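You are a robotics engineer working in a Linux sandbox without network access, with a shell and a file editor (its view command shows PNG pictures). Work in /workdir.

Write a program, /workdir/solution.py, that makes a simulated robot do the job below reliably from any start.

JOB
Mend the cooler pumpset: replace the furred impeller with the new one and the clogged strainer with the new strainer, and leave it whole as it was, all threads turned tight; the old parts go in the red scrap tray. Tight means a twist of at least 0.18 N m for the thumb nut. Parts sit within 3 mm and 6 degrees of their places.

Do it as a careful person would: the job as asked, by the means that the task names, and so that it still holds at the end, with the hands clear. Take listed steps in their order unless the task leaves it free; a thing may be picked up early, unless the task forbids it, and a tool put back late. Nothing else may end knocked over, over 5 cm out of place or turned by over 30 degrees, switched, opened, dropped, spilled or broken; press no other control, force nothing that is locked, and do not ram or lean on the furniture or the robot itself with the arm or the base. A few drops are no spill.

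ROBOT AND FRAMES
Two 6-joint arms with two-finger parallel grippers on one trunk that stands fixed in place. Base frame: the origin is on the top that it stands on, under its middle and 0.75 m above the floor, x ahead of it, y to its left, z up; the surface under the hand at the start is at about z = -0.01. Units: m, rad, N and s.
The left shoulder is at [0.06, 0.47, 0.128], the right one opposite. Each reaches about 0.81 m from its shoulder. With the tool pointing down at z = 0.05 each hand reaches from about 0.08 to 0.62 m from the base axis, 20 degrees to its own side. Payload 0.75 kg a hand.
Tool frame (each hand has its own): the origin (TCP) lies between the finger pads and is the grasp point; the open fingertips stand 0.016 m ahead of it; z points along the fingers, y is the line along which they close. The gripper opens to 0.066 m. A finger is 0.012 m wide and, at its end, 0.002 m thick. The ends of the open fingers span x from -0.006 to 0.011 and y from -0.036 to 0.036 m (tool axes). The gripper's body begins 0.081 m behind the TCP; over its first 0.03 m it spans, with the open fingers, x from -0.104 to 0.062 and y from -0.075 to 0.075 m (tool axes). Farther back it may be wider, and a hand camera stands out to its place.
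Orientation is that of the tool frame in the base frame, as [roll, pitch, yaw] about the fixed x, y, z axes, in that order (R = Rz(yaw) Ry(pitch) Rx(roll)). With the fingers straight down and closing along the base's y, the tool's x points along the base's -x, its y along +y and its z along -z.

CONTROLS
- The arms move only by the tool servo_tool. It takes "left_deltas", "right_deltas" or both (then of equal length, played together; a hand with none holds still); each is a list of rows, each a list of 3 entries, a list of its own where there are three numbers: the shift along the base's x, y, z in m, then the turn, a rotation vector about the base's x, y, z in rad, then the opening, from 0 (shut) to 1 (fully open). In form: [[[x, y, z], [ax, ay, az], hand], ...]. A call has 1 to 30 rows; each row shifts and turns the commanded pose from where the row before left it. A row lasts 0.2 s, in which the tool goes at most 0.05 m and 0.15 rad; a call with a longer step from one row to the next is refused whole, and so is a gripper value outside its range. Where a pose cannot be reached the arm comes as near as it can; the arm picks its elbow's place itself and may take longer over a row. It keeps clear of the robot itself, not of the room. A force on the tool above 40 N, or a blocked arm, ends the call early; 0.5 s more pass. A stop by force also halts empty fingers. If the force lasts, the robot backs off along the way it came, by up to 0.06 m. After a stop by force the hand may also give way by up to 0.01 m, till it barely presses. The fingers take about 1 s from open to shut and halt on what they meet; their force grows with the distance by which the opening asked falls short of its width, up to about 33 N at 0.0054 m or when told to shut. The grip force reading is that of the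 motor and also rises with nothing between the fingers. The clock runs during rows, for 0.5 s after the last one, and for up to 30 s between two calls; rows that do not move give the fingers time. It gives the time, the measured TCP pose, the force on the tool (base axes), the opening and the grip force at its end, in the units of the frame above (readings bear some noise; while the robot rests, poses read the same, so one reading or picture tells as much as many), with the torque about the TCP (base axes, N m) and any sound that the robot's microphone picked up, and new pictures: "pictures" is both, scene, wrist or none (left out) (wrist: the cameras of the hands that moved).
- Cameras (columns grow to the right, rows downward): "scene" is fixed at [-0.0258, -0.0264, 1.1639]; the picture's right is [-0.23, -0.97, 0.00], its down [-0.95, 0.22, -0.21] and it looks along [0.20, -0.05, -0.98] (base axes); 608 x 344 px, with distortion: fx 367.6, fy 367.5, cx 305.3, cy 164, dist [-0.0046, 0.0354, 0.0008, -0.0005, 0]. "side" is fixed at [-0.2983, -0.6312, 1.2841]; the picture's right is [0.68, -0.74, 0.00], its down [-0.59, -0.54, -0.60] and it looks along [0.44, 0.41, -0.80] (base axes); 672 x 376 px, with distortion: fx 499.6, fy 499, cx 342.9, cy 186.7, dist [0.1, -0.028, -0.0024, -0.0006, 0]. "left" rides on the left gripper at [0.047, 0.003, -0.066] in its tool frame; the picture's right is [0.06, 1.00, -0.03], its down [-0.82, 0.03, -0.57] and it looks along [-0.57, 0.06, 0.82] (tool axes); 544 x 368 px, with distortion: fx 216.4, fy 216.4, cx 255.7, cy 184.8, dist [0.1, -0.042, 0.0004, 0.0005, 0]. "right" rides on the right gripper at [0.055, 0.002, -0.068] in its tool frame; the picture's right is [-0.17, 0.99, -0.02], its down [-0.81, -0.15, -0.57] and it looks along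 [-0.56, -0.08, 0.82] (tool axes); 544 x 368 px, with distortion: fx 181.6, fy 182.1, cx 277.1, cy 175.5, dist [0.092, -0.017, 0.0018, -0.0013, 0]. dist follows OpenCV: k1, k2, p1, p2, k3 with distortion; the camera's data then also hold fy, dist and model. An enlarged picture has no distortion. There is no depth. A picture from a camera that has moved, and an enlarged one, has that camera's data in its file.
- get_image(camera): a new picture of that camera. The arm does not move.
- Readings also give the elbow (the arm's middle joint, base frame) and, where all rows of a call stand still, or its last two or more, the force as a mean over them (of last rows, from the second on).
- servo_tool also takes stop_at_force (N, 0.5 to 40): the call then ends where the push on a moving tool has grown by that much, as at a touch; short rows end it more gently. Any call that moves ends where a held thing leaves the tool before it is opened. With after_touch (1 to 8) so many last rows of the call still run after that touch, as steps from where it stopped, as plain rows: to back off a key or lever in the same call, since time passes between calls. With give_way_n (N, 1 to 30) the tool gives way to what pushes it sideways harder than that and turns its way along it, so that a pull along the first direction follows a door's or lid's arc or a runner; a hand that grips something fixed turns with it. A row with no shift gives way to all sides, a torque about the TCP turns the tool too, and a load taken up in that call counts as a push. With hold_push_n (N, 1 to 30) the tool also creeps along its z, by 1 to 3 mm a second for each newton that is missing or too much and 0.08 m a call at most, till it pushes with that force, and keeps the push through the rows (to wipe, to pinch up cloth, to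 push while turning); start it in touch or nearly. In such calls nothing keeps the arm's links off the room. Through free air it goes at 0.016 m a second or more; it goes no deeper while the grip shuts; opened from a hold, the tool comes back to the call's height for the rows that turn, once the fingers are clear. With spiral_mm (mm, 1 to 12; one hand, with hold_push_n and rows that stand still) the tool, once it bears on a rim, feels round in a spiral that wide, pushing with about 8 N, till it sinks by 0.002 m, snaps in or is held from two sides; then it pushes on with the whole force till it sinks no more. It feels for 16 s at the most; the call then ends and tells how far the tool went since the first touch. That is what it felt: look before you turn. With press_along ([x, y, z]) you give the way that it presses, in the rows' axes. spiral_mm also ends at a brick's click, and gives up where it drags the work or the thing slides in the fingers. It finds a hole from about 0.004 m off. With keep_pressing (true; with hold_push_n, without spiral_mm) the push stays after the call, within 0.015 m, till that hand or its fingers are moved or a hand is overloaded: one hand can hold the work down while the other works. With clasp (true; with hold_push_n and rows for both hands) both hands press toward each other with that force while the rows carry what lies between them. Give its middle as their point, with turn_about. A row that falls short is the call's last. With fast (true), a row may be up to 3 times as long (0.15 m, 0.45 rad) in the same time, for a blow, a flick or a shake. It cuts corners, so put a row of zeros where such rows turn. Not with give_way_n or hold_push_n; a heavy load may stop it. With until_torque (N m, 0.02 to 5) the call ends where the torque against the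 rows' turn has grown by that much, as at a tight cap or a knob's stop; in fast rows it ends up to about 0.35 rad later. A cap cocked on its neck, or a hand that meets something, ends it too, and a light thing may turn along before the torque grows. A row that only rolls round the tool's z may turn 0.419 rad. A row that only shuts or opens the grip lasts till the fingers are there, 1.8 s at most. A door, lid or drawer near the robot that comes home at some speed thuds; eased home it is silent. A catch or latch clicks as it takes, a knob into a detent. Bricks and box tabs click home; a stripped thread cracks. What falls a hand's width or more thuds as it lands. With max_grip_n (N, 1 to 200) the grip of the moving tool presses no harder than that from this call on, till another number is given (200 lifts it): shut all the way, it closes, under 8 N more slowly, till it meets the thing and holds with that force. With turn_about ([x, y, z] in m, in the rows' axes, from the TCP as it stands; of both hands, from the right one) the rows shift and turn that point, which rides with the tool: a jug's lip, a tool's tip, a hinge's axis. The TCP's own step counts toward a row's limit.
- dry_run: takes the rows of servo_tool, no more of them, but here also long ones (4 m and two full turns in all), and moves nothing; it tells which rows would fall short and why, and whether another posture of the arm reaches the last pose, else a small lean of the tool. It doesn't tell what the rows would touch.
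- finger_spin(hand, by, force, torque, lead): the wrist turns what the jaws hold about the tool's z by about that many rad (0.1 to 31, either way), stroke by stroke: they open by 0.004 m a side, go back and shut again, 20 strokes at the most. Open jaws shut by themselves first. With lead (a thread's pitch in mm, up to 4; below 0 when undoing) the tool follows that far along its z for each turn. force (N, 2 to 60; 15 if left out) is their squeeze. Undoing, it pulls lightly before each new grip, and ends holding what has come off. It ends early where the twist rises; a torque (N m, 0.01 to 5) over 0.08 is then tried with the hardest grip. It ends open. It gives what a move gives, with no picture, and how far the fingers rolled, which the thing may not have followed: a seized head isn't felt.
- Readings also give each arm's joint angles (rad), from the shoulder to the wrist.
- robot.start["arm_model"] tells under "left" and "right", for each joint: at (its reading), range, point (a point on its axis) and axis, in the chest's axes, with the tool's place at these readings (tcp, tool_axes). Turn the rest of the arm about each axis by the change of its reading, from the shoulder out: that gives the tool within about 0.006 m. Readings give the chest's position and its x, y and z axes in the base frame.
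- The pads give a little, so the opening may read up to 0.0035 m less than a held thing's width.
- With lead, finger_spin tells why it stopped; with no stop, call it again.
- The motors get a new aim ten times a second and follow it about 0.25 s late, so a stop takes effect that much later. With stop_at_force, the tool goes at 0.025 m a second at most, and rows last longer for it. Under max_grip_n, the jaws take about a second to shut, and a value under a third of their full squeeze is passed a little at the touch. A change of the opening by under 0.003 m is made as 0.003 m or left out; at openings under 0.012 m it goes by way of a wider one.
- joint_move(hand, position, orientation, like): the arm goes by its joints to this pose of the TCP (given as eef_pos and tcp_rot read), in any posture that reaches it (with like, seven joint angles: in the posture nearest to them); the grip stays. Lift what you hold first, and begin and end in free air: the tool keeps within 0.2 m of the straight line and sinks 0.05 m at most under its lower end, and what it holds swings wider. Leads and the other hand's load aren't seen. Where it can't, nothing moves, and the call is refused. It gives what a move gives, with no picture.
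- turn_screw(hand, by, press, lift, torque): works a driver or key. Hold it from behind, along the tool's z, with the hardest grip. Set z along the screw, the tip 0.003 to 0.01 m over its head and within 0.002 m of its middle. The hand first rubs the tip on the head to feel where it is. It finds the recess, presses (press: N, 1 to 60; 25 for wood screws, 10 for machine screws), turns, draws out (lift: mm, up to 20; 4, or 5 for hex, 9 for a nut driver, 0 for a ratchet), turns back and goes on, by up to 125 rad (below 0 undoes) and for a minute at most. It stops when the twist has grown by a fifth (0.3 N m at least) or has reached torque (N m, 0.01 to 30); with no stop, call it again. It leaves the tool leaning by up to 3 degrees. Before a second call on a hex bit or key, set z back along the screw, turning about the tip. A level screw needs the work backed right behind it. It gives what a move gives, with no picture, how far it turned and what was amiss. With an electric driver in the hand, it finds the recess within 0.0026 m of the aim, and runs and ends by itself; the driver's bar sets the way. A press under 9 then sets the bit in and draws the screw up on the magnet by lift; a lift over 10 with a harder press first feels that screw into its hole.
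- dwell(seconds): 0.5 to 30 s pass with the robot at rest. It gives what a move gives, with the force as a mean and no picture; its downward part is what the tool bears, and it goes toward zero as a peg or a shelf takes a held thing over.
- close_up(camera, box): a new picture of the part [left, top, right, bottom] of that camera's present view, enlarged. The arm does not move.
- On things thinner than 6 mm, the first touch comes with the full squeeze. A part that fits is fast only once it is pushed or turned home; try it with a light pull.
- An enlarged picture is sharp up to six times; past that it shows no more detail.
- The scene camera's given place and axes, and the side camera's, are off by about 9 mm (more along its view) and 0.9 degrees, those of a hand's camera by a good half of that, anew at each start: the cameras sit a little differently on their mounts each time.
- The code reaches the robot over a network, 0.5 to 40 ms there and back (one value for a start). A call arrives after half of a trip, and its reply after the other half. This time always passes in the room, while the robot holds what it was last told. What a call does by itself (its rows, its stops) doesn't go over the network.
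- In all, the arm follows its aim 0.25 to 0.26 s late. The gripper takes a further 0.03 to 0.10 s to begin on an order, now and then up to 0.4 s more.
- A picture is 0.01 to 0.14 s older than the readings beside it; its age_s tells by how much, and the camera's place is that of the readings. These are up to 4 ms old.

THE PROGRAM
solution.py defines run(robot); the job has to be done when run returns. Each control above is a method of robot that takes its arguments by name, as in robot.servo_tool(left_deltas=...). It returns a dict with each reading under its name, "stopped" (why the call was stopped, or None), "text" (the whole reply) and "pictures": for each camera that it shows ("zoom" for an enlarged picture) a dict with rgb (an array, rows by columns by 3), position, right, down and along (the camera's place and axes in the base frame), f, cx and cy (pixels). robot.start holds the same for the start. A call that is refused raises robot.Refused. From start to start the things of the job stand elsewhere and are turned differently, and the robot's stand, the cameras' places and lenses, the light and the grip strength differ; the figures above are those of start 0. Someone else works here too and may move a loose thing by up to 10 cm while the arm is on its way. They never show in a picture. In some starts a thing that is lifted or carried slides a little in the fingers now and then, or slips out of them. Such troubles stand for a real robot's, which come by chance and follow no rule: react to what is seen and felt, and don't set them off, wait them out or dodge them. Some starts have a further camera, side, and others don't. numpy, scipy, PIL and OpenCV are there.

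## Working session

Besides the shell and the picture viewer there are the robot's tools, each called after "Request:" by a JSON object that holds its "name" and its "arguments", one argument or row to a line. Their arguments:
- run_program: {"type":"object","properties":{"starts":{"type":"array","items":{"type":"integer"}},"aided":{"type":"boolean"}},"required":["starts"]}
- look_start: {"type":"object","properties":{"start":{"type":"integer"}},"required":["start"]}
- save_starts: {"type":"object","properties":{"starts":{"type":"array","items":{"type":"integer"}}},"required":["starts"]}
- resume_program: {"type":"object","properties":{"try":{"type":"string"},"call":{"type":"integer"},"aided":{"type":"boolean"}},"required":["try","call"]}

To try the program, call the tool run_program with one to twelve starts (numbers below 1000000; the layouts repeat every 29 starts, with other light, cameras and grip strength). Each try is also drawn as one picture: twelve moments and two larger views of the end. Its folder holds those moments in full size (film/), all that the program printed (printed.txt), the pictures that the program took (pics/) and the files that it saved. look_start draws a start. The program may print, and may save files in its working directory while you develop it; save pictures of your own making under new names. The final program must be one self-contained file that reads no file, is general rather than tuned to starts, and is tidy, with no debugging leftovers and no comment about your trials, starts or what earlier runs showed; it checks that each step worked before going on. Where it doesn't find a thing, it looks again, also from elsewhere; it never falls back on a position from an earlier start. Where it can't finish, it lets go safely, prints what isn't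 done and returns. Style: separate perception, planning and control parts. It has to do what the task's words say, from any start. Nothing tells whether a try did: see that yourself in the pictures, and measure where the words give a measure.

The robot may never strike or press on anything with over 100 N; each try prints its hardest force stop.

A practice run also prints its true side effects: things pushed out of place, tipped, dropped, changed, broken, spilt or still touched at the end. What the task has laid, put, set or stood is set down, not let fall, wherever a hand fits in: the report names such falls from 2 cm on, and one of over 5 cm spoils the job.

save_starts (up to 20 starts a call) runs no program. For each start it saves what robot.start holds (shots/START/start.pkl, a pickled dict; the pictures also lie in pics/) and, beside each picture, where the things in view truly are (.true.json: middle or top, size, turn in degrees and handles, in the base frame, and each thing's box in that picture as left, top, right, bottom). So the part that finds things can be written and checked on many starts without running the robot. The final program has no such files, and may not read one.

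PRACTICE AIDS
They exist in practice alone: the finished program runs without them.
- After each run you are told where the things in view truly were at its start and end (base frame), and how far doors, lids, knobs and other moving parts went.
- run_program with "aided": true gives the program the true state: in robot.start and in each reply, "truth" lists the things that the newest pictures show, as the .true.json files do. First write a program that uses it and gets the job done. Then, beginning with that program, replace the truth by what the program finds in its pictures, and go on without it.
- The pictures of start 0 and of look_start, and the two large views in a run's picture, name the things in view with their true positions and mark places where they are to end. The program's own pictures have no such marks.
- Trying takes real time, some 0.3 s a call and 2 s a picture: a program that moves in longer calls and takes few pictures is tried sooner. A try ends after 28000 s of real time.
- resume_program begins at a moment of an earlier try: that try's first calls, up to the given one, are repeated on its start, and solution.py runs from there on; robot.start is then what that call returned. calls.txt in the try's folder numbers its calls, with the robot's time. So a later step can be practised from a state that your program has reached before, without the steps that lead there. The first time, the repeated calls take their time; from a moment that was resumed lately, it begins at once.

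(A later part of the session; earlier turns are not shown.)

View /tmp/m.png

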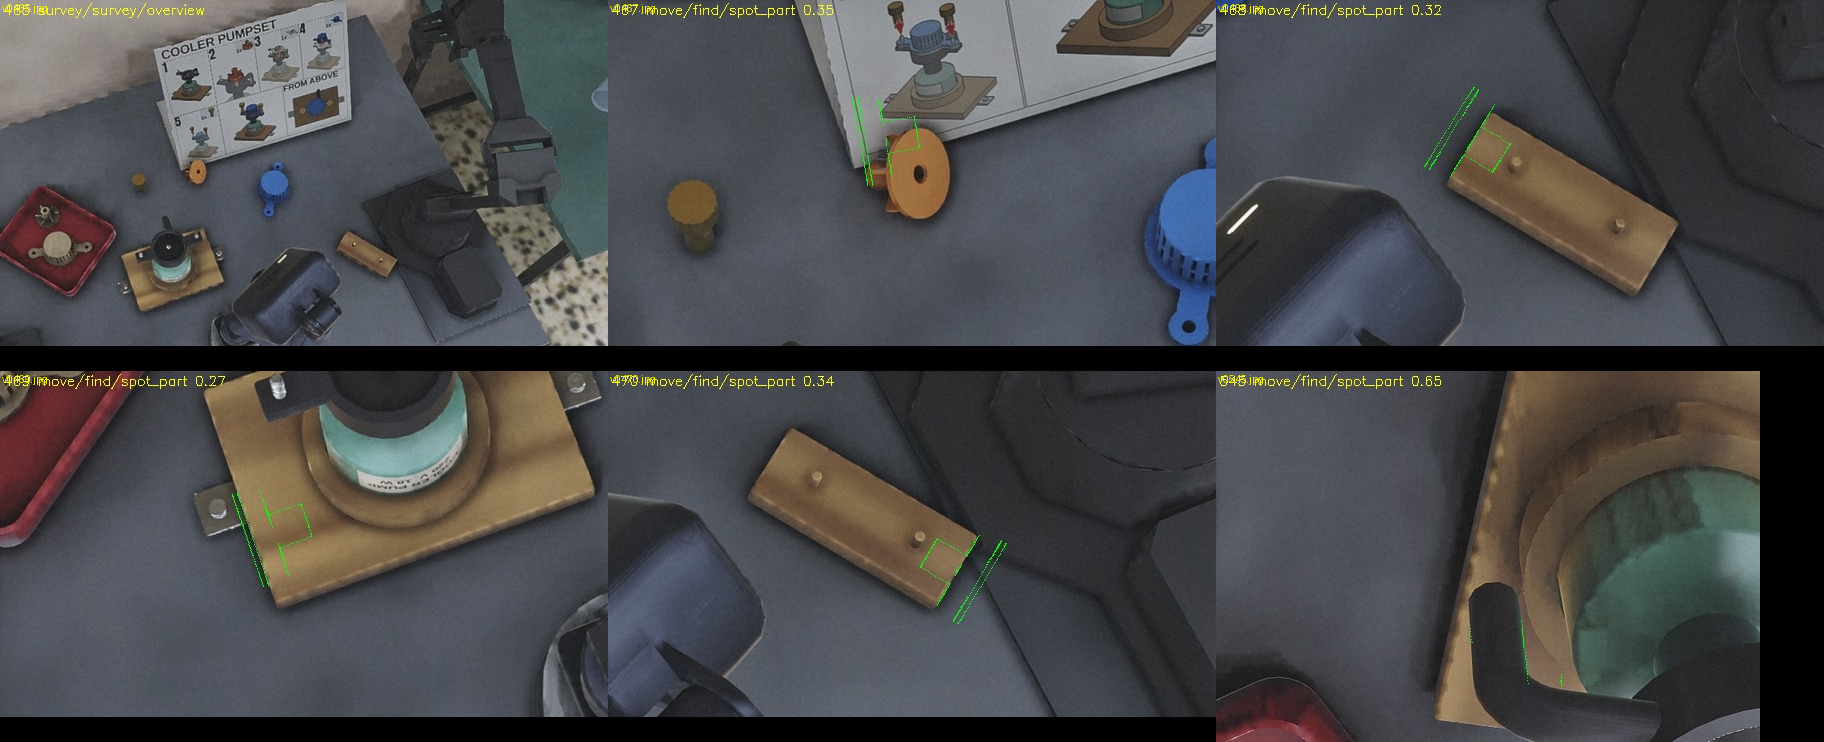

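```bash
cd /workdir && wc -l src/*.py && cat build.sh && cat src/a_geometry.py src/b_shape.py src/c_parts.py
```

```text
   94 src/a_geometry.py
   86 src/b_shape.py
  175 src/c_parts.py
  197 src/d_view.py
  288 src/e_table.py
  279 src/f_plan.py
  271 src/g_arm.py
  562 src/h_job.py
 1952 total
#!/bin/bash
cd /workdir; cat src/[a-z]_*.py > solution.py; for f in "$@"; do cat dev/$f.py >> solution.py; done; python3 -m py_compile solution.py
from itertools import cycle, product
from typing import Callable, NamedTuple

import cv2
import numpy as np
from scipy import ndimage
from scipy.spatial.transform import Rotation

MM = 0.001
DEG = np.pi / 180


class Trouble(Exception):
    """A step did not work out."""


# ======================================================================================
# Geometry: poses are 4x4 matrices
# ======================================================================================

def rot(vector):
    return cv2.Rodrigues(np.array(vector, float))[0]


def rotvec(matrix):
    return Rotation.from_matrix(matrix).as_rotvec()


def pose(place=(0, 0, 0), axes=None):
    result = np.eye(4)
    result[:3, 3] = place
    if axes is not None:
        result[:3, :3] = axes
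    return result


def spin(angle):
    return pose(axes=rot([0, 0, angle]))


def pitch(angle):
    return pose(axes=rot([0, angle, 0]))


def up(height):
    return pose([0, 0, height])


def inverse(frame):
    return pose(-frame[:3, :3].T @ frame[:3, 3], frame[:3, :3].T)


def apply(frame, points):
    return np.asarray(points, float) @ frame[:3, :3].T + frame[:3, 3]


def gap(start, end):
    """Shift and rotation vector, in the outer frame's axes, that lead from start to end."""
    return np.r_[end[:3, 3] - start[:3, 3], rotvec(end[:3, :3] @ start[:3, :3].T)]


def nudged(frame, step):
    """The pose that lies one gap() further on."""
    return pose(frame[:3, 3] + step[:3], rot(step[3:6]) @ frame[:3, :3])


def offset(reference, frame):
    """Shift and rotation vector of a pose in the reference's own axes."""
    return gap(np.eye(4), inverse(reference) @ frame)


def yaw_of(frame):
    return np.arctan2(frame[1, 0], frame[0, 0])


def tilt_of(frame):
    return np.arccos(np.clip(frame[2, 2], -1, 1))


def wrap(angle, period=2 * np.pi):
    return (angle + period / 2) % period - period / 2


def length(vector):
    return float(np.linalg.norm(vector))


def corners(half_x, half_y, low, high):
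    return np.array([[x, y, z] for x in (-half_x, half_x) for y in (-half_y, half_y) for z in (low, high)], float)


DOWN = pose(axes=np.diag([-1.0, 1.0, -1.0]))


# ======================================================================================
# Perception: shapes
# ======================================================================================

class Shape:
    """Upright cylinders and boxes (in mm) with sample points along their edges."""

    def __init__(self, scale=1.0):
        self.unit = scale * MM
        self.step = 1.6
        self.samples = np.zeros((0, 8))   # point, tangent, radius of an outline, side of the solid
        self.cylinders = []
        self.boxes = []

    def _add(self, points, tangents, radius=0.0, side=0.0):
        rows = np.zeros((len(points), 8))
        rows[:, :3], rows[:, 3:6], rows[:, 6], rows[:, 7] = points, tangents, radius, side
        self.samples = np.vstack([self.samples, rows])

    def line(self, start, end, radius=0.0, side=0.0):
        start, end = np.array(start, float), np.array(end, float)
        count = max(1, int(length(end - start) / self.step + 0.37))
        share = (np.arange(count)[:, None] + 0.5) / count
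        self._add(start + share * (end - start), (end - start) / length(end - start), radius, side)

    def ring(self, radius, z, y=0.0, side=0.0):
        count = max(16, int(2 * np.pi * radius / self.step))
        angle = (np.arange(count) + 0.5) * 2 * np.pi / count
        cos, sin, zero = np.cos(angle), np.sin(angle), np.zeros(count)
        self._add(np.c_[radius * cos, y + radius * sin, z + zero], np.c_[-sin, cos, zero], side=side)

    def cylinder(self, radius, low, high, y=0.0, edges="top foot wall", bore=0.0):
        self.cylinders.append((y, radius, low, high, bore))
        if bore:
            self.ring(bore, high, y, side=1)
        if "top" in edges:
            self.ring(radius, high, y, side=-1)
        if "foot" in edges:
            self.ring(radius, low, y, side=1)
        if "wall" in edges:
            for sign in (-1, 1):
                self.line([0, y, low], [0, y, high], radius=sign * radius)

    def box(self, half_x, half_y, low, high, y=0.0):
        self.boxes.append((np.array([-half_x, y - half_y, low]), np.array([half_x, y + half_y, high])))
        rim = [(half_x, y + half_y), (-half_x, y + half_y), (-half_x, y - half_y), (half_x, y - half_y)]
        for z, side in ((high, -1), (low, 1)):
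            for k in range(4):
                self.line([*rim[k - 1], z], [*rim[k], z], side=side)

    def edges(self, eye):
        """Edge points (m), their tangents and whether an eye at that place sees them."""
        points, radius = self.samples[:, :3].copy(), self.samples[:, 6]
        toward = eye[:2] / self.unit - points[:, :2]
        distance = np.maximum(np.linalg.norm(toward, axis=1), 1e-6)
        angle = np.arctan2(toward[:, 1], toward[:, 0])
        angle += np.sign(radius) * np.arccos(np.minimum(np.abs(radius) / distance, 1))
        points[:, :2] += np.abs(radius)[:, None] * np.c_[np.cos(angle), np.sin(angle)]
        probes = points + 0.3 * self.samples[:, 7:8] * [0, 0, 1]
        points *= self.unit
        buried = self.blocks(probes * self.unit, probes * self.unit + 1e-6)
        seen = (distance > 1.05 * np.abs(radius)) & ~buried & ~self.blocks(points, eye)
        return points, self.samples[:, 3:6], seen

    def blocks(self, points, eye, grow=-0.15):
        """Whether the solids, grown by so many mm, cut the lines from the points to the eye."""
        start = points / self.unit
        ray = eye / self.unit - start
        ray = np.where(np.abs(ray) < 1e-9, 1e-9, ray)
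        hit = np.zeros(len(start), bool)
        square = ray[:, 0] ** 2 + ray[:, 1] ** 2
        for y, radius, low, high, bore in self.cylinders:
            middle = -(start[:, 0] * ray[:, 0] + (start[:, 1] - y) * ray[:, 1]) / square
            excess = middle ** 2 - (start[:, 0] ** 2 + (start[:, 1] - y) ** 2) / square
            half = np.sqrt(np.maximum(excess + (radius + grow) ** 2 / square, 0))
            hollow = np.sqrt(np.maximum(excess + (bore - grow) ** 2 / square, 0)) if bore else 0
            ends = (np.array([[low - grow], [high + grow]]) - start[:, 2]) / ray[:, 2]
            enter = np.maximum(np.maximum(middle - half, ends.min(0)), 0)
            leave = np.minimum(np.minimum(middle + half, ends.max(0)), 1)
            hit |= (enter < leave) & ((enter < middle - hollow) | (leave > middle + hollow))
        for low, high in self.boxes:
            ends = np.array([(low - grow - start) / ray, (high + grow - start) / ray])
            hit |= np.maximum(ends.min(0).max(1), 0) < np.minimum(ends.max(0).min(1), 1)
        return hit


# Measures in mm of a pumpset whose studs stand 100 mm apart. The pump's frame lies on the
# shaft, level with the casing's rim, with y through the studs; a part's lies in its underside.
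STUD_Y = 50.0
STUD_TOP = 19.8
SHAFT_TOP = 2.6
RIM_HEIGHT = 127.5
THREAD_PITCH = 0.95
THREAD_LENGTH = 6.0


def add_body(shape):
    shape.cylinder(31.6, -16.5, 0, edges="top wall", bore=25.8)
    shape.cylinder(31.6, -20.8, -16.5, edges="foot wall")
    shape.cylinder(3.95, -16.5, 1.1, edges="top")
    for y in (-STUD_Y, STUD_Y):
        shape.box(9.15, 14.6, -6.8, 0, y=np.sign(y) * 44.6)
        shape.cylinder(2.9, 0, 18.0, y, edges="foot wall")
        shape.cylinder(1.85, 18.0, STUD_TOP, y, edges="top")
    fine, shape.step = shape.step, 3.0
    shape.cylinder(13.8, -55, -20.8, edges="wall")
    shape.cylinder(32.0, -60, -55, edges="")
    shape.cylinder(35.0, -95.2, -60, edges="foot wall")
    shape.cylinder(45.2, -115.3, -95.2)
    shape.box(57.9, 81.9, -RIM_HEIGHT, -115.3)
    shape.step = fine


def add_plate(shape, low, high):
    shape.cylinder(31.7, low, high)
    shape.box(7.65, STUD_Y, low, high)
    for y in (-STUD_Y, STUD_Y):
        shape.cylinder(10.1, low, high, y)
        shape.ring(3.4, high, y, side=1)


def add_cover(shape, y, z):
    add_plate(shape, z, z + 4.3)
    shape.cylinder(16.35, z + 4.3, z + 17.7, y, bore=12.25)


def add_strainer(shape, y, z):
    add_plate(shape, z, z + 3.6)
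    shape.cylinder(26.0, z + 3.6, z + 32.9, y, edges="top wall")


def add_nut(shape, y, z):
    shape.cylinder(7.0, z, z + 33.0, y, edges="foot wall")
    shape.cylinder(12.2, z + 33.0, z + 46.3, y)
    shape.ring(3.8, z, y)


def add_impeller(shape, y, z):
    shape.cylinder(23.15, z, z + 2.5, y, edges="top foot")
    shape.cylinder(8.2, z + 2.5, z + 13.0, y, edges="")
    shape.cylinder(8.2, z + 13.0, z + 29.4, y, edges="top wall", bore=4.0)
    for vane in range(6):
        for side in (-1.0, 1.0):
            ends = [[side - 3.5, 9, 13.0], [side - 3.0, 22, 13.0]]
            shape.line(*apply(pose([0, y, z]) @ spin((60 * vane + 2) * DEG), ends))


class Kind(NamedTuple):
    build: Callable
    symmetry: int    # how often it repeats in a turn; 0 if it is round
    radius: float    # of its body
    ears: bool
    height: float
    grip: float      # diameter of the cylinder that the fingers take
    shoulder: float  # height that the fingertips stay above
    seat: float      # height of its underside on the pump
    entry: float     # height at which it meets its studs or its shaft
    pushes: tuple    # in newtons, that are tried in turn to seat it
    tilts: tuple     # in degrees, with which it may rest on the table


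NUT = Kind(add_nut, 0, 12.2, False, 46.3, 24.4, 25.5, 7.75, STUD_TOP, (), (0, 81, 180))
STRAINER = Kind(add_strainer, 2, 31.7, True, 32.9, 52.0, 10.0, 4.25, STUD_TOP, (15, 24), (0,))
COVER = Kind(add_cover, 2, 31.7, True, 17.7, 32.7, 3.8, 0.0, STUD_TOP, (15, 24), (0,))
IMPELLER = Kind(add_impeller, 6, 23.2, False, 29.4, 16.4, 12.5, -16.4, SHAFT_TOP, (31, 36, 38), (0, 90))

# Colours as weights for brightness, red less green and green less blue, against the table.
BLUE = (0.0, -1.0, -1.0)
ORANGE = (0.0, 1.0, 0.3)
YELLOWISH = (0.0, 0.3, 1.0)
WHITE = (1.0, 0.0, 0.0)


class Part:
    """One part of the pumpset, and where it is."""

    def __init__(self, name, kind, colour, scale, y=0.0, mounted=True):
        self.name, self.kind, self.colour, self.y = name, kind, colour, y
        self.unit = scale * MM
        self.shape = Shape(scale)
        self.shape.step = 1.6 if kind.ears else 1.0
        kind.build(self.shape, 0.0, 0.0)
        self.extent = self.unit * (STUD_Y + 10.1 if kind.ears else kind.radius)
        self.bounds = corners(kind.radius * self.unit, self.extent, 0, kind.height * self.unit)
        self.mounted = mounted
        self.rise = 0.0     # above its seat, while it is on the pump
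        self.frame = None   # where it was last seen, while it is loose

    def seat(self, rise=0.0):
        """Its place in the pump's frame."""
        return pose(self.unit * np.array([0, self.y, self.kind.seat + rise]))

    def middle(self, frame):
        return apply(frame, [0, 0, self.kind.height * self.unit / 2])

    def lowest(self, frame):
        return apply(frame, self.shape.samples[:, :3] * self.unit)[:, 2].min()

    def posture(self, tilt):
        """Its frame when it rests, tilted by so many degrees, with its middle over the origin."""
        frame = pitch(tilt * DEG) @ up(-self.kind.height * self.unit / 2)
        return up(-self.lowest(frame)) @ frame

    def resting(self, frame):
        """The upright frame under its middle, and the tilt with which it rests."""
        tilt = min(self.kind.tilts, key=lambda tilt: abs(tilt * DEG - tilt_of(frame)))
        heading = np.arctan2(frame[1, 2], frame[0, 2]) if tilt % 180 else yaw_of(frame @ pitch(-tilt * DEG))
        return pose([*self.middle(frame)[:2], self.lowest(frame)]) @ spin(heading), tilt

    def discs(self, frame):
        """Middles and radii of the discs that make up its footprint."""
        discs = [(0, 0, self.kind.radius), (0, self.kind.height, self.kind.grip / 2)]
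        discs += [(y, 0, 10.1) for y in (-50, -38, 38, 50) if self.kind.ears]
        return [(apply(frame, [0, y * self.unit, z * self.unit]), radius * self.unit) for y, z, radius in discs]


def pump_shape(scale, parts):
    shape = Shape(scale)
    add_body(shape)
    for part in parts:
        part.kind.build(shape, part.y, part.kind.seat + part.rise)
    return shape


def casing_shade(scale):
    """The dark gap inside the casing's wall, in which an impeller's rim can't be made out."""
    shape = Shape(scale)
    shape.cylinder(31.6, -20, 0, edges="", bore=21.5)
    return shape


def pumpset(scale):
    parts = [Part("furred impeller", IMPELLER, YELLOWISH, scale),
             Part("cover", COVER, WHITE, scale),
             Part("clogged strainer", STRAINER, YELLOWISH, scale),
             Part("right nut", NUT, YELLOWISH, scale, y=-STUD_Y),
             Part("left nut", NUT, YELLOWISH, scale, y=STUD_Y),
             Part("new impeller", IMPELLER, ORANGE, scale, mounted=False),
             Part("new strainer", STRAINER, BLUE, scale, mounted=False)]
    return {part.name: part for part in parts}


def finger_points(side, width, points):
    """Points given from a finger's inner face (mm), in the tool's frame (mm)."""
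    return (np.array(points, float) + [0, width / MM / 2, 0]) * [1, side, 1]


def finger_shape(width):
    shape = Shape()
    shape.step = 0.7
    for side in (-1, 1):
        for ends in ([(8.6, 0, 16), (-1.3, -0.1, 15.9)], [(-1.3, -0.1, 15.9), (-18.1, 4.65, -30)],
                     [(8.6, 1.45, 16), (15.65, 17.5, -20)]):
            shape.line(*finger_points(side, width, ends))
    return shape


FINGER_OUTLINE = [(8.6, 0, 16), (8.6, 1.5, 16), (16.6, 19.8, -25), (19, 80, -24), (-25, 80, -48),
                  (-25, 6.5, -48), (-1.3, 0, 16)]
```

```bash
cd /workdir && cat src/d_view.py
```

```text
# ======================================================================================
# Perception: pictures and the fitting of shapes to their edges
# ======================================================================================

def camera_pose(picture):
    axes = np.array([picture["right"], picture["down"], picture["along"]], float).T
    return pose(picture["position"], Rotation.from_matrix(axes).as_matrix())


def lens_matrix(picture):
    return np.array([[picture["f"], 0, picture["cx"]],
                     [0, picture.get("fy", picture["f"]), picture["cy"]], [0, 0, 1]])


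def zoom_box(picture, camera, points, margin=0.0):
    """The part of a camera's view that shows these points."""
    local = apply(inverse(camera), points)
    local[:, 2] = np.maximum(local[:, 2], np.linalg.norm(local[:, :2], axis=1) / 1.4)
    pixels = cv2.projectPoints(local, np.zeros(3), np.zeros(3), lens_matrix(picture),
                               np.array(picture.get("dist", np.zeros(5)), float))[0][:, 0]
    size = np.array(picture["rgb"].shape[1::-1])
    extent = np.ptp(pixels, axis=0) + 2 * margin * picture["f"] / np.median(local[:, 2])
    half = size * np.clip((extent / size).max(), 1 / 6, 0.95) / 2
    middle = np.clip((pixels.min(0) + pixels.max(0)) / 2, half, size - half)
    return [int(round(value)) for value in (*(middle - half), *(middle + half))]


def sample(image, pixels):
    pixels = np.asarray(pixels, np.float32)
    count = pixels.size // 2
    rows = np.zeros((count // 256 + 1, 256, 2), np.float32)
    rows.reshape(-1, 2)[:count] = pixels.reshape(-1, 2).clip(-9, 9999)
    values = cv2.remap(image, rows, None, cv2.INTER_LINEAR, borderMode=cv2.BORDER_CONSTANT)
    return values.reshape((-1,) + image.shape[2:])[:count].reshape(pixels.shape[:-1] + image.shape[2:])


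class View:
    """An undistorted picture, its camera's pose and what is known to stand in the way."""

    def __init__(self, picture, camera=None):
        self.lens = lens_matrix(picture)
        self.rgb = np.ascontiguousarray(picture["rgb"], np.uint8)
        if picture.get("dist") is not None:
            self.rgb = cv2.undistort(self.rgb, self.lens, np.array(picture["dist"], float))
        self.camera = camera_pose(picture) if camera is None else camera
        self.size = np.array(self.rgb.shape[1::-1])
        self.free = np.zeros(self.rgb.shape[:2], np.uint8)
        self.free[3:-3, 3:-3] = 255
        self.obstacles = []
        tone = np.log(cv2.GaussianBlur(self.rgb.astype(np.float32), (0, 0), 0.9) + 60)
        red, green, blue = cv2.split(tone)
        tone = cv2.merge([(red + green + blue) / 3, 1.5 * (red - green), 0.75 * (red + green) - 1.5 * blue])
        dx, dy = cv2.Sobel(tone, -1, 1, 0, scale=1 / 8), cv2.Sobel(tone, -1, 0, 1, scale=1 / 8)
        self.tensor = cv2.merge([(dx * dx - dy * dy).sum(2), 2 * (dx * dy).sum(2), (dx * dx + dy * dy).sum(2)])
        self.grain = max(float(np.sqrt(np.percentile(self.tensor[::3, ::3, 2], 30))), 0.0015)

    def project(self, points):
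        local = apply(inverse(self.camera), points)
        return (local @ self.lens.T)[..., :2] / np.maximum(local[..., 2:], 1e-3)

    def rays(self, pixels):
        pixels = np.asarray(pixels, float)
        lifted = np.concatenate([pixels, np.ones_like(pixels[..., :1])], -1)
        return lifted @ np.linalg.inv(self.lens).T @ self.camera[:3, :3].T

    def on_level(self, pixels, z):
        rays = self.rays(pixels)
        return self.camera[:3, 3] + rays * (z - self.camera[2, 3]) / rays[..., 2:]

    def shows(self, points):
        seen = sample(self.free, self.project(points)) > 250
        for shape, frame in self.obstacles:
            local = inverse(frame)
            seen &= ~shape.blocks(apply(local, points), apply(local, self.camera[:3, 3]), grow=0.8)
        return seen

    def brightness(self, points):
        """The median brightness of those points that it shows; zero if there are none."""
        shown = points[self.shows(points)]
        return float(np.median(sample(self.rgb, self.project(shown)).mean(1))) if len(shown) else 0.0

    def outline(self, shape, frame):
        """Visible edge points in the shape's frame, with their pixels and normals."""
        points, tangents, seen = shape.edges(apply(inverse(frame), self.camera[:3, 3]))
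        seen &= self.shows(apply(frame, points))
        pixels = self.project(apply(frame, points[seen]))
        along = self.project(apply(frame, points[seen] + 1e-4 * tangents[seen])) - pixels
        along /= np.maximum(np.linalg.norm(along, axis=1, keepdims=True), 1e-9)
        return points[seen], pixels, along[:, ::-1] * [1, -1], seen

    def contrast(self, tensor, normal_x, normal_y):
        """How much the colour changes across an edge with this normal, less than along it."""
        aligned = tensor[..., 0] * (normal_x ** 2 - normal_y ** 2) + tensor[..., 1] * 2 * normal_x * normal_y
        return np.sqrt(np.maximum(2 * aligned - tensor[..., 2], 0))

    def belief(self, contrast):
        """Contrast as a trust, from 0 to 1, that it is an edge and not grain."""
        return contrast ** 2 / (contrast ** 2 + (2.5 * self.grain + 0.004) ** 2)

    def crossings(self, pixels, normals, reach):
        """Offsets and trust of the edges met along each normal within so many pixels."""
        steps = np.arange(-reach, reach + 0.1, 0.5)
        tensor = sample(self.tensor, pixels[:, None] + steps[:, None] * normals[:, None])
        profile = self.contrast(tensor, normals[:, :1], normals[:, 1:])
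        profile = cv2.GaussianBlur(profile, (5, 1), 1.0)
        before, here, after = profile[:, :-2], profile[:, 1:-1], profile[:, 2:]
        peak = (here > before) & (here >= after)
        fine = 0.25 * (after - before) / np.maximum(2 * here - before - after, 1e-9)
        return steps[1:-1] + np.where(peak, fine, 0), np.where(peak, self.belief(here), 0)


class Fit:
    """A fitted pose, the share of its edges that the picture bears out, and their number."""

    def __init__(self, frame, support=0.0, count=0):
        self.frame, self.support, self.count = frame, support, count

    def score(self):
        return self.support * self.count / (self.count + 20)


def pixel_slopes(view, frame, points, normals):
    """Motion of edge pixels along their normals for a shift and turn in the shape's axes."""
    relative = inverse(view.camera) @ frame
    local = apply(relative, points)
    scaled = normals * [view.lens[0, 0], view.lens[1, 1]] / local[:, 2:]
    by_shift = np.c_[scaled, -(scaled * local[:, :2]).sum(1) / local[:, 2]] @ relative[:3, :3]
    return np.c_[by_shift, np.cross(points, by_shift)]


def pull_of_edges(offsets, trust, moved, blur):
    """Where the nearby edges draw each sample, and how firmly."""
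    miss = offsets - moved[:, None]
    weights = trust * np.exp(-0.5 * (miss / blur) ** 2)
    total = weights.sum(1)
    return (weights * miss).sum(1) / (total + 1e-9), total / (total + 0.25)


def refine(view, shape, frame, blur=4.0, prior=None, spread=(0.02,) * 3 + (0.1,) * 3):
    """Draw a pose onto the edges; spread says how far it is likely to lie from the prior."""
    prior = frame if prior is None else prior
    stiffness = np.diag(1 / np.square(spread))
    while True:
        points, pixels, normals, _ = view.outline(shape, frame)
        if len(points) < 12:
            return Fit(frame)
        offsets, trust = view.crossings(pixels, normals, np.ceil(2.5 * blur + 2))
        for _ in range(6):
            moved = ((view.project(apply(frame, points)) - pixels) * normals).sum(1)
            miss, weight = pull_of_edges(offsets, trust, moved, blur)
            slopes = pixel_slopes(view, frame, points, normals)
            weighted = slopes.T * weight / (2 * blur) ** 2
            step = np.linalg.solve(weighted @ slopes + stiffness, weighted @ miss - stiffness @ offset(prior, frame))
            frame = frame @ nudged(np.eye(4), step)
        if blur <= 0.8:
            break
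        blur = max(0.8, blur * 0.6)
    moved = ((view.project(apply(frame, points)) - pixels) * normals).sum(1)
    support = (trust * np.exp(-0.5 * ((offsets - moved[:, None]) / 1.0) ** 2)).max(1)
    return Fit(frame, float(support.mean()), len(points))


def slide(view, shape, frame, reach, count=3):
    """The best places, with scores, for a shape that is slid by up to reach (m) across the view."""
    depth = apply(inverse(view.camera), frame[:3, 3])[2]
    _, pixels, normals, _ = view.outline(shape, frame)
    if len(pixels) < 12:
        return []
    if not hasattr(view, "layers"):
        view.layers = []
        for angle in np.arange(12) * np.pi / 12:
            layer = view.belief(view.contrast(view.tensor, np.cos(angle), np.sin(angle)))
            layer = cv2.GaussianBlur(cv2.dilate(layer.astype(np.float32), np.ones((3, 3))), (0, 0), 1.5)
            view.layers.append((layer - 0.5 * cv2.GaussianBlur(layer, (0, 0), 8))[::2, ::2])
    span = int(np.clip(reach * view.lens[0, 0] / depth / 2, 2, 150))
    layers = [np.pad(layer, span + 1) for layer in view.layers]
    votes = np.zeros((2 * span + 1,) * 2, np.float32)
    bins = np.round(np.arctan2(normals[:, 1], normals[:, 0]) * 12 / np.pi).astype(int) % 12
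    for (column, row), k in zip(np.round(pixels / 2).astype(int) + 1, bins):
        votes += layers[k][row:row + 2 * span + 1, column:column + 2 * span + 1]
    rows, columns = np.nonzero(votes == cv2.dilate(votes, np.ones((5, 5))))
    found = []
    for k in np.argsort(-votes[rows, columns])[:count]:
        pixel = view.project(frame[:3, 3]) + 2 * (np.array([columns[k], rows[k]]) - span)
        place = view.camera[:3, 3] + depth * view.rays(pixel)
        found.append((votes[rows[k], columns[k]] / (len(pixels) + 20), pose(place, frame[:3, :3])))
    return found


def search(view, shape, guesses, reach, spread, keep=8):
    """The best fit of a shape from several guessed poses, each slid across the view."""
    found = [hit for guess in guesses for hit in slide(view, shape, guess, reach)]
    found.sort(key=lambda hit: -hit[0])
    fits = [refine(view, shape, frame, 4.0, spread=spread) for _, frame in found[:keep]]
    return max(fits, key=Fit.score, default=Fit(guesses[0]))
```

```bash
cd /workdir && cat src/e_table.py
```

```text
# ======================================================================================
# Perception: the table from above, and the things on it
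# ======================================================================================

TABLE = -0.006
TRAY_RIM = 0.029
CELL = 0.003
GRID = np.dstack(np.meshgrid(np.arange(-0.06, 0.70, CELL), np.arange(-0.63, 0.63, CELL), indexing="ij"))
UPRIGHT = (0.03, 0.03, 0.008, 0.03, 0.03, 0.3)
LYING = (0.008, 0.03, 0.03, 0.3, 0.03, 0.05)


def cell_of(points):
    cells = np.round((np.asarray(points)[..., :2] - GRID[0, 0]) / CELL).astype(int)
    return tuple(np.moveaxis(np.clip(cells, 0, np.array(GRID.shape[:2]) - 1), -1, 0))


def distance_from(point):
    return np.hypot(GRID[..., 0] - point[0], GRID[..., 1] - point[1])


def depth_in(mask):
    """How far each cell lies inside a mask."""
    return cv2.distanceTransform(mask.astype(np.uint8), cv2.DIST_L2, 5).clip(0, 1000) * CELL


def rectangle(frame, half_x, half_y):
    local = np.abs((GRID - frame[:2, 3]) @ frame[:2, :2])
    return (local[..., 0] < half_x) & (local[..., 1] < half_y)


def smooth(layer, width):
    return cv2.GaussianBlur(layer.astype(np.float32), (0, 0), width / CELL)


class TopView:
    """Pictures laid flat on the table's grid, with their colours told against the table's own."""

    def __init__(self, views, height=0.0):
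        self.seen = np.zeros(GRID.shape[:2], bool)
        rgb = np.zeros(GRID.shape[:2] + (3,), np.float32)
        points = np.dstack([GRID, np.full(GRID.shape[:2], TABLE + height)])
        for view in views:
            rays = points - view.camera[:3, 3]
            shown = (rays @ view.camera[:3, 2] > 0.03) & (np.linalg.norm(rays, axis=2) < -3 * rays[..., 2])
            shown &= view.shows(points.reshape(-1, 3)).reshape(shown.shape)
            rgb[shown] = sample(cv2.GaussianBlur(view.rgb, (0, 0), 0.8), view.project(points))[shown]
            self.seen |= shown
        red, green, blue = cv2.split(np.log(rgb + 15))
        self.tint = np.dstack([(red + green + blue) / 3, red - green, green - blue])
        if self.seen.sum() > 500:
            self.tint -= self._background()
        self.tint[~self.seen] = 0

    def _background(self):
        x, y = GRID[..., 0] - 0.3, GRID[..., 1]
        terms = np.dstack([np.ones_like(x), x, y, x * x, x * y, y * y])
        known, tint = terms[self.seen][::7], self.tint[self.seen][::7]
        grey = np.exp(-(tint[:, 1:] ** 2).sum(1) / 0.3 ** 2)
        scatter = np.array([0.2, 0.05, 0.05])
        likeness = [grey * np.exp(-(((tint - one) / scatter) ** 2).sum(1)) for one in tint[::len(tint) // 60]]
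        weight = max(likeness, key=np.sum)
        for _ in range(8):
            normal = known.T * weight @ known + np.diag([1e-9] + [3e-4 * weight.sum()] * 5)
            factors = np.linalg.solve(normal, known.T * weight @ tint)
            weight = np.exp(-(((tint - known @ factors) / scatter) ** 2).sum(1))
        return terms @ factors

    def cluttered(self):
        """Cells that do not show bare table."""
        tint = smooth(self.tint, CELL)
        relief = np.hypot(*np.gradient(tint[..., 0]))
        odd = (np.hypot(tint[..., 1], tint[..., 2]) > 0.12) | (tint[..., 0] > 0.3) | (relief > 0.05)
        odd = ndimage.binary_fill_holes(ndimage.binary_closing(odd & (depth_in(self.seen) > 0.01), iterations=2))
        return ndimage.binary_opening(odd)

    def leaflet(self):
        """Cells that a large, light thing covers."""
        light = (self.tint[..., 0] > 0.25) & (np.hypot(self.tint[..., 1], self.tint[..., 2]) < 0.3)
        labels, _ = ndimage.label(ndimage.binary_opening(light & (GRID[..., 0] > 0.05)))
        large = np.bincount(labels.ravel()) * CELL ** 2 > 0.007
        grown = depth_in(~large[labels] | (labels == 0)) < 0.06
        return depth_in(ndimage.binary_fill_holes(grown)) > 0.05

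    def red(self):
        tint = smooth(self.tint, CELL / 2)
        return (tint[..., 1] > 0.25) & (tint[..., 1] > 1.15 * tint[..., 2])

    def spots(self, colour, radius, count, allowed=True):
        """The middles of the patches of about this radius that stand out most in this colour."""
        match = np.clip(self.tint @ colour, 0, 1.2) * allowed
        score = smooth(match, 0.6 * radius) - smooth(match, 1.4 * radius)
        peaks = np.argwhere((score == ndimage.maximum_filter(score, int(2 * radius / CELL))) & (score > 0.025))
        peaks = sorted(map(tuple, peaks), key=lambda cell: -score[cell])
        return [np.r_[GRID[cell], TABLE] for cell in peaks[:count]]


class Tray:
    """The scrap tray: a rectangle whose frame lies on the table with x along its longer side."""

    def __init__(self, frame, size):
        self.frame, self.size = frame, size

    @staticmethod
    def find(top):
        labels, count = ndimage.label(ndimage.binary_opening(ndimage.binary_fill_holes(top.red()), iterations=3))
        if not count:
            return None
        cells = GRID[labels == np.bincount(labels.ravel())[1:].argmax() + 1]
        middle, size, angle = cv2.minAreaRect(cells.astype(np.float32))
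        if min(size) < 0.11 or max(size) > 0.3 or len(cells) * CELL ** 2 < 0.75 * size[0] * size[1]:
            return None
        turn = angle * DEG + (size[0] < size[1]) * np.pi / 2
        return Tray(pose([*middle, TABLE]) @ spin(turn), np.array([max(size), min(size)]) - 0.006)

    def follow(self, top):
        """Fit the tray to another view; returns how far it has moved."""
        evidence = np.where(top.red(), 1.0, -0.7 * top.seen).astype(np.float32)
        steps = np.arange(-55, 56) * CELL
        window = np.dstack(np.meshgrid(steps, steps, indexing="ij"))
        reluctance = 600 * np.minimum(distance_from(self.frame[:3, 3]), 0.1)
        options = []
        for turn in np.arange(-45, 46, 3) * DEG:
            axes = (self.frame @ spin(turn))[:3, :3]
            inside = (np.abs(window @ axes[:2, :2]) < self.size / 2).all(2).astype(np.float32)
            score = smooth(cv2.filter2D(evidence, -1, inside, borderType=cv2.BORDER_CONSTANT), CELL)
            score -= reluctance + 60 * abs(turn)
            cell = np.unravel_index(score.argmax(), score.shape)
            options.append((score[cell] / inside.sum(), pose([*GRID[cell], TABLE], axes)))
        share, frame = max(options, key=lambda option: option[0])
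        if share < 0.1:
            raise Trouble("the scrap tray is out of sight")
        moved, self.frame = gap(self.frame, frame), frame
        return length(moved[:3]) + 0.06 * length(moved[3:])


def find_pump(view, place):
    """The whole pumpset near a place on the table: its fit and its scale."""
    shape = pump_shape(1.0, [part for part in pumpset(1.0).values() if part.mounted])
    eye = view.camera[:3, 3]
    guesses = [pose(eye + (place - eye) / scale) @ up(RIM_HEIGHT * MM) @ spin(yaw * DEG)
               for scale in (0.92, 0.98, 1.04, 1.10, 1.16) for yaw in range(-90, 90, 6)]
    fit = search(view, shape, guesses, 0.07, (0.1, 0.1, 0.1, 0.015, 0.015, 0.1), keep=4)
    foot = apply(fit.frame, [0, 0, -RIM_HEIGHT * MM])
    scale = (TABLE - eye[2]) / (foot[2] - eye[2])
    fit.frame = pose(eye + (foot - eye) * scale) @ up(RIM_HEIGHT * MM * scale) @ spin(yaw_of(fit.frame))
    return fit, scale


def find_near(view, shape, frame, reach):
    """A large shape near a pose; if it may be far off, it may also be turned and tilted more."""
    if reach < 0.02:
        guesses = [up(z * MM) @ frame @ spin(yaw * DEG) for z, yaw in product((-5, 0, 5), (-2, 0, 2))]
        return search(view, shape, guesses, reach, (0.02,) * 3 + (0.03,) * 3, 3)
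    turns = [pose(axes=rot(np.array(turn) * DEG)) for turn in product((-5, 0, 5), (-5, 0, 5), range(-9, 10, 3))]
    best = Fit(frame)
    for x, y in sorted(product((0, -0.4 * reach, 0.4 * reach), repeat=2), key=length):
        guesses = [pose([x, y, z * MM]) @ frame @ turn for z, turn in product(range(-16, 17, 8), turns)]
        best = max(best, search(view, shape, guesses, reach / 2, (0.02,) * 3 + (0.08,) * 3, 10), key=Fit.score)
        if best.score() > 0.58:
            break
    return best


def find_resting(view, part, grounds, reach):
    """A part that rests near one of these frames on the table, however it is turned or tipped."""
    fits = []
    for tilt in part.kind.tilts:
        period = 360 // part.kind.symmetry if part.kind.symmetry else 1
        turns = [spin(heading * DEG) @ part.posture(tilt) @ spin(yaw * DEG)
                 for heading in (range(0, 360, 12) if tilt % 180 else [0])
                 for yaw in np.arange(-period / 2, period / 2, 20 if tilt % 180 else 7.5)]
        spread = LYING if tilt % 180 else UPRIGHT
        fits += [search(view, part.shape, [ground @ turn for turn in turns], reach, spread, 5) for ground in grounds]
        if max(fit.score() for fit in fits) > 0.68:
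            break
    return max(fits, key=Fit.score)


class SceneCamera:
    def __init__(self, robot):
        self.robot, self.picture = robot, robot.start["pictures"]["scene"]
        self.correction = np.eye(4)

    def map_view(self, points, margin=0.0):
        camera = self.correction @ camera_pose(self.picture)
        reply = self.robot.close_up(camera="scene", box=zoom_box(self.picture, camera, points, margin))
        return View(reply["pictures"]["zoom"], camera)

    def overview(self):
        return [self.map_view(corners(0.33, 0.31, TABLE, TABLE) + [0.33, y, 0]) for y in (-0.28, 0.28)]


class Bench:
    """What is known of the table and the things on it."""

    def __init__(self, robot):
        self.scene = SceneCamera(robot)
        self.pump, self.scale, self.parts = None, 1.0, {}
        self.tray = None
        self.seen = self.clutter = self.leaflet = np.zeros(GRID.shape[:2], bool)

    def survey(self):
        self.views = self.scene.overview()
        top = TopView(self.views)
        self.seen, self.clutter, self.leaflet = top.seen, top.cluttered(), top.leaflet()
        if self.pump is not None:
            self.leaflet &= distance_from(self.pump[:3, 3]) > 0.13
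        self.spot_tray(self.scene)

    def _overview(self, eye):
        return self.views if eye is self.scene else eye.overview()

    def spot_tray(self, eye):
        tray = Tray.find(TopView(self._overview(eye), TRAY_RIM))
        if tray and (self.tray is None or (tray.size > self.tray.size - 0.015).all()):
            self.tray = tray
        return tray is not None

    def spot_pump(self, eye):
        allowed = ~self.leaflet & ~self.tray_cells(0.015)
        for place in TopView(self._overview(eye)).spots(YELLOWISH, 0.08, 4, allowed):
            fit, scale = find_pump(eye.map_view(corners(0.1, 0.1, 0, 0.15) + place), place)
            if fit.support > 0.5 and fit.count > 300 and 0.85 < scale < 1.25:
                self.pump, self.scale, self.parts = fit.frame, scale, pumpset(scale)
                return True
        return False

    def spot_part(self, eye, part):
        allowed = ~self.leaflet & (distance_from(self.pump[:3, 3]) > 0.05)
        for other in self.parts.values():
            if other is not part and other.frame is not None:
                for middle, radius in other.discs(other.frame):
                    allowed &= distance_from(middle) > radius + 0.01
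        top = TopView(self._overview(eye), 0.5 * part.kind.height * part.unit)
        allowed &= ~(top.red() & self.tray_cells(0.015))
        places, ground = top.spots(part.colour, part.kind.radius * part.unit, 6, allowed), np.eye(4)
        if part.frame is not None:
            ground = part.resting(part.frame)[0]
            places.insert(0, np.r_[ground[:2, 3], TABLE])
        for place in places:
            view = eye.map_view(corners(part.extent, part.extent, 0, 0.04) + place, 0.025)
            view.obstacles.append((self.stack(), self.pump))
            fit = find_resting(view, part, [pose(place, ground[:3, :3])], 0.025)
            if fit.support > 0.58 and fit.count > 60:
                part.frame = up(TABLE - part.lowest(fit.frame)) @ fit.frame
                return True
        return False

    def stack(self, without=None):
        return pump_shape(self.scale, [part for part in self.parts.values() if part.mounted and part is not without])

    def tray_cells(self, margin=0.0):
        if self.tray is None:
            return np.zeros(GRID.shape[:2], bool)
        return rectangle(self.tray.frame, *(self.tray.size / 2 + margin))

    def in_tray(self, part):
        return part.frame is not None and self.tray_cells(-0.015)[cell_of(part.frame[:3, 3])]

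    def heights(self, without=None):
        """How high things may stand over each cell."""
        heights = 0.05 * self.clutter
        heights[self.tray_cells(0.015)] = TRAY_RIM
        heights[self.tray_cells(-0.012)] = 0.004
        unit = self.scale * MM
        if self.pump is not None:
            points = apply(inverse(self.pump), np.dstack([GRID, 0 * heights + TABLE])[self.clutter])
            eye = apply(inverse(self.pump), self.views[0].camera[:3, 3])
            heights[self.clutter] = np.where(self.stack().blocks(points, eye, 12), 0.004, heights[self.clutter])
        for part in sorted(self.parts.values(), key=lambda part: part is not without):
            for middle, radius in part.discs(part.frame) if part.frame is not None else ():
                margin, height = (0.03, 0) if part is without else (0.003, part.kind.height * unit + 0.004)
                heights[distance_from(middle) < radius + margin] = height
        layers = [(self.leaflet, np.minimum(0.03 + 3 * depth_in(self.leaflet), 0.28)),
                  (distance_from([0, 0]) < 0.055, 0.04), (distance_from([0, 0]) < 0.03, 1.0),
                  ((GRID[..., 0] < 0.16) & (np.abs(GRID[..., 1]) > 0.36), 0.08)]
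        if self.pump is not None:
            top = max([STUD_TOP] + [part.kind.seat + part.rise + part.kind.height
                                    for part in self.parts.values() if part.mounted and part is not without])
            layers += [(rectangle(self.pump, 60 * unit, 100 * unit), 0.018),
                       (distance_from(self.pump[:3, 3]) < 46 * unit, 33 * unit),
                       (distance_from(self.pump[:3, 3]) < 35 * unit, (RIM_HEIGHT + min(top, 38)) * unit),
                       (rectangle(self.pump, 13 * unit, 63 * unit), (RIM_HEIGHT + top) * unit),
                       (rectangle(self.pump @ pose([35 * unit, 0, 0]), 35 * unit, 9 * unit), RIM_HEIGHT * unit)]
        return np.max([heights] + [cells * height for cells, height in layers], axis=0)
```

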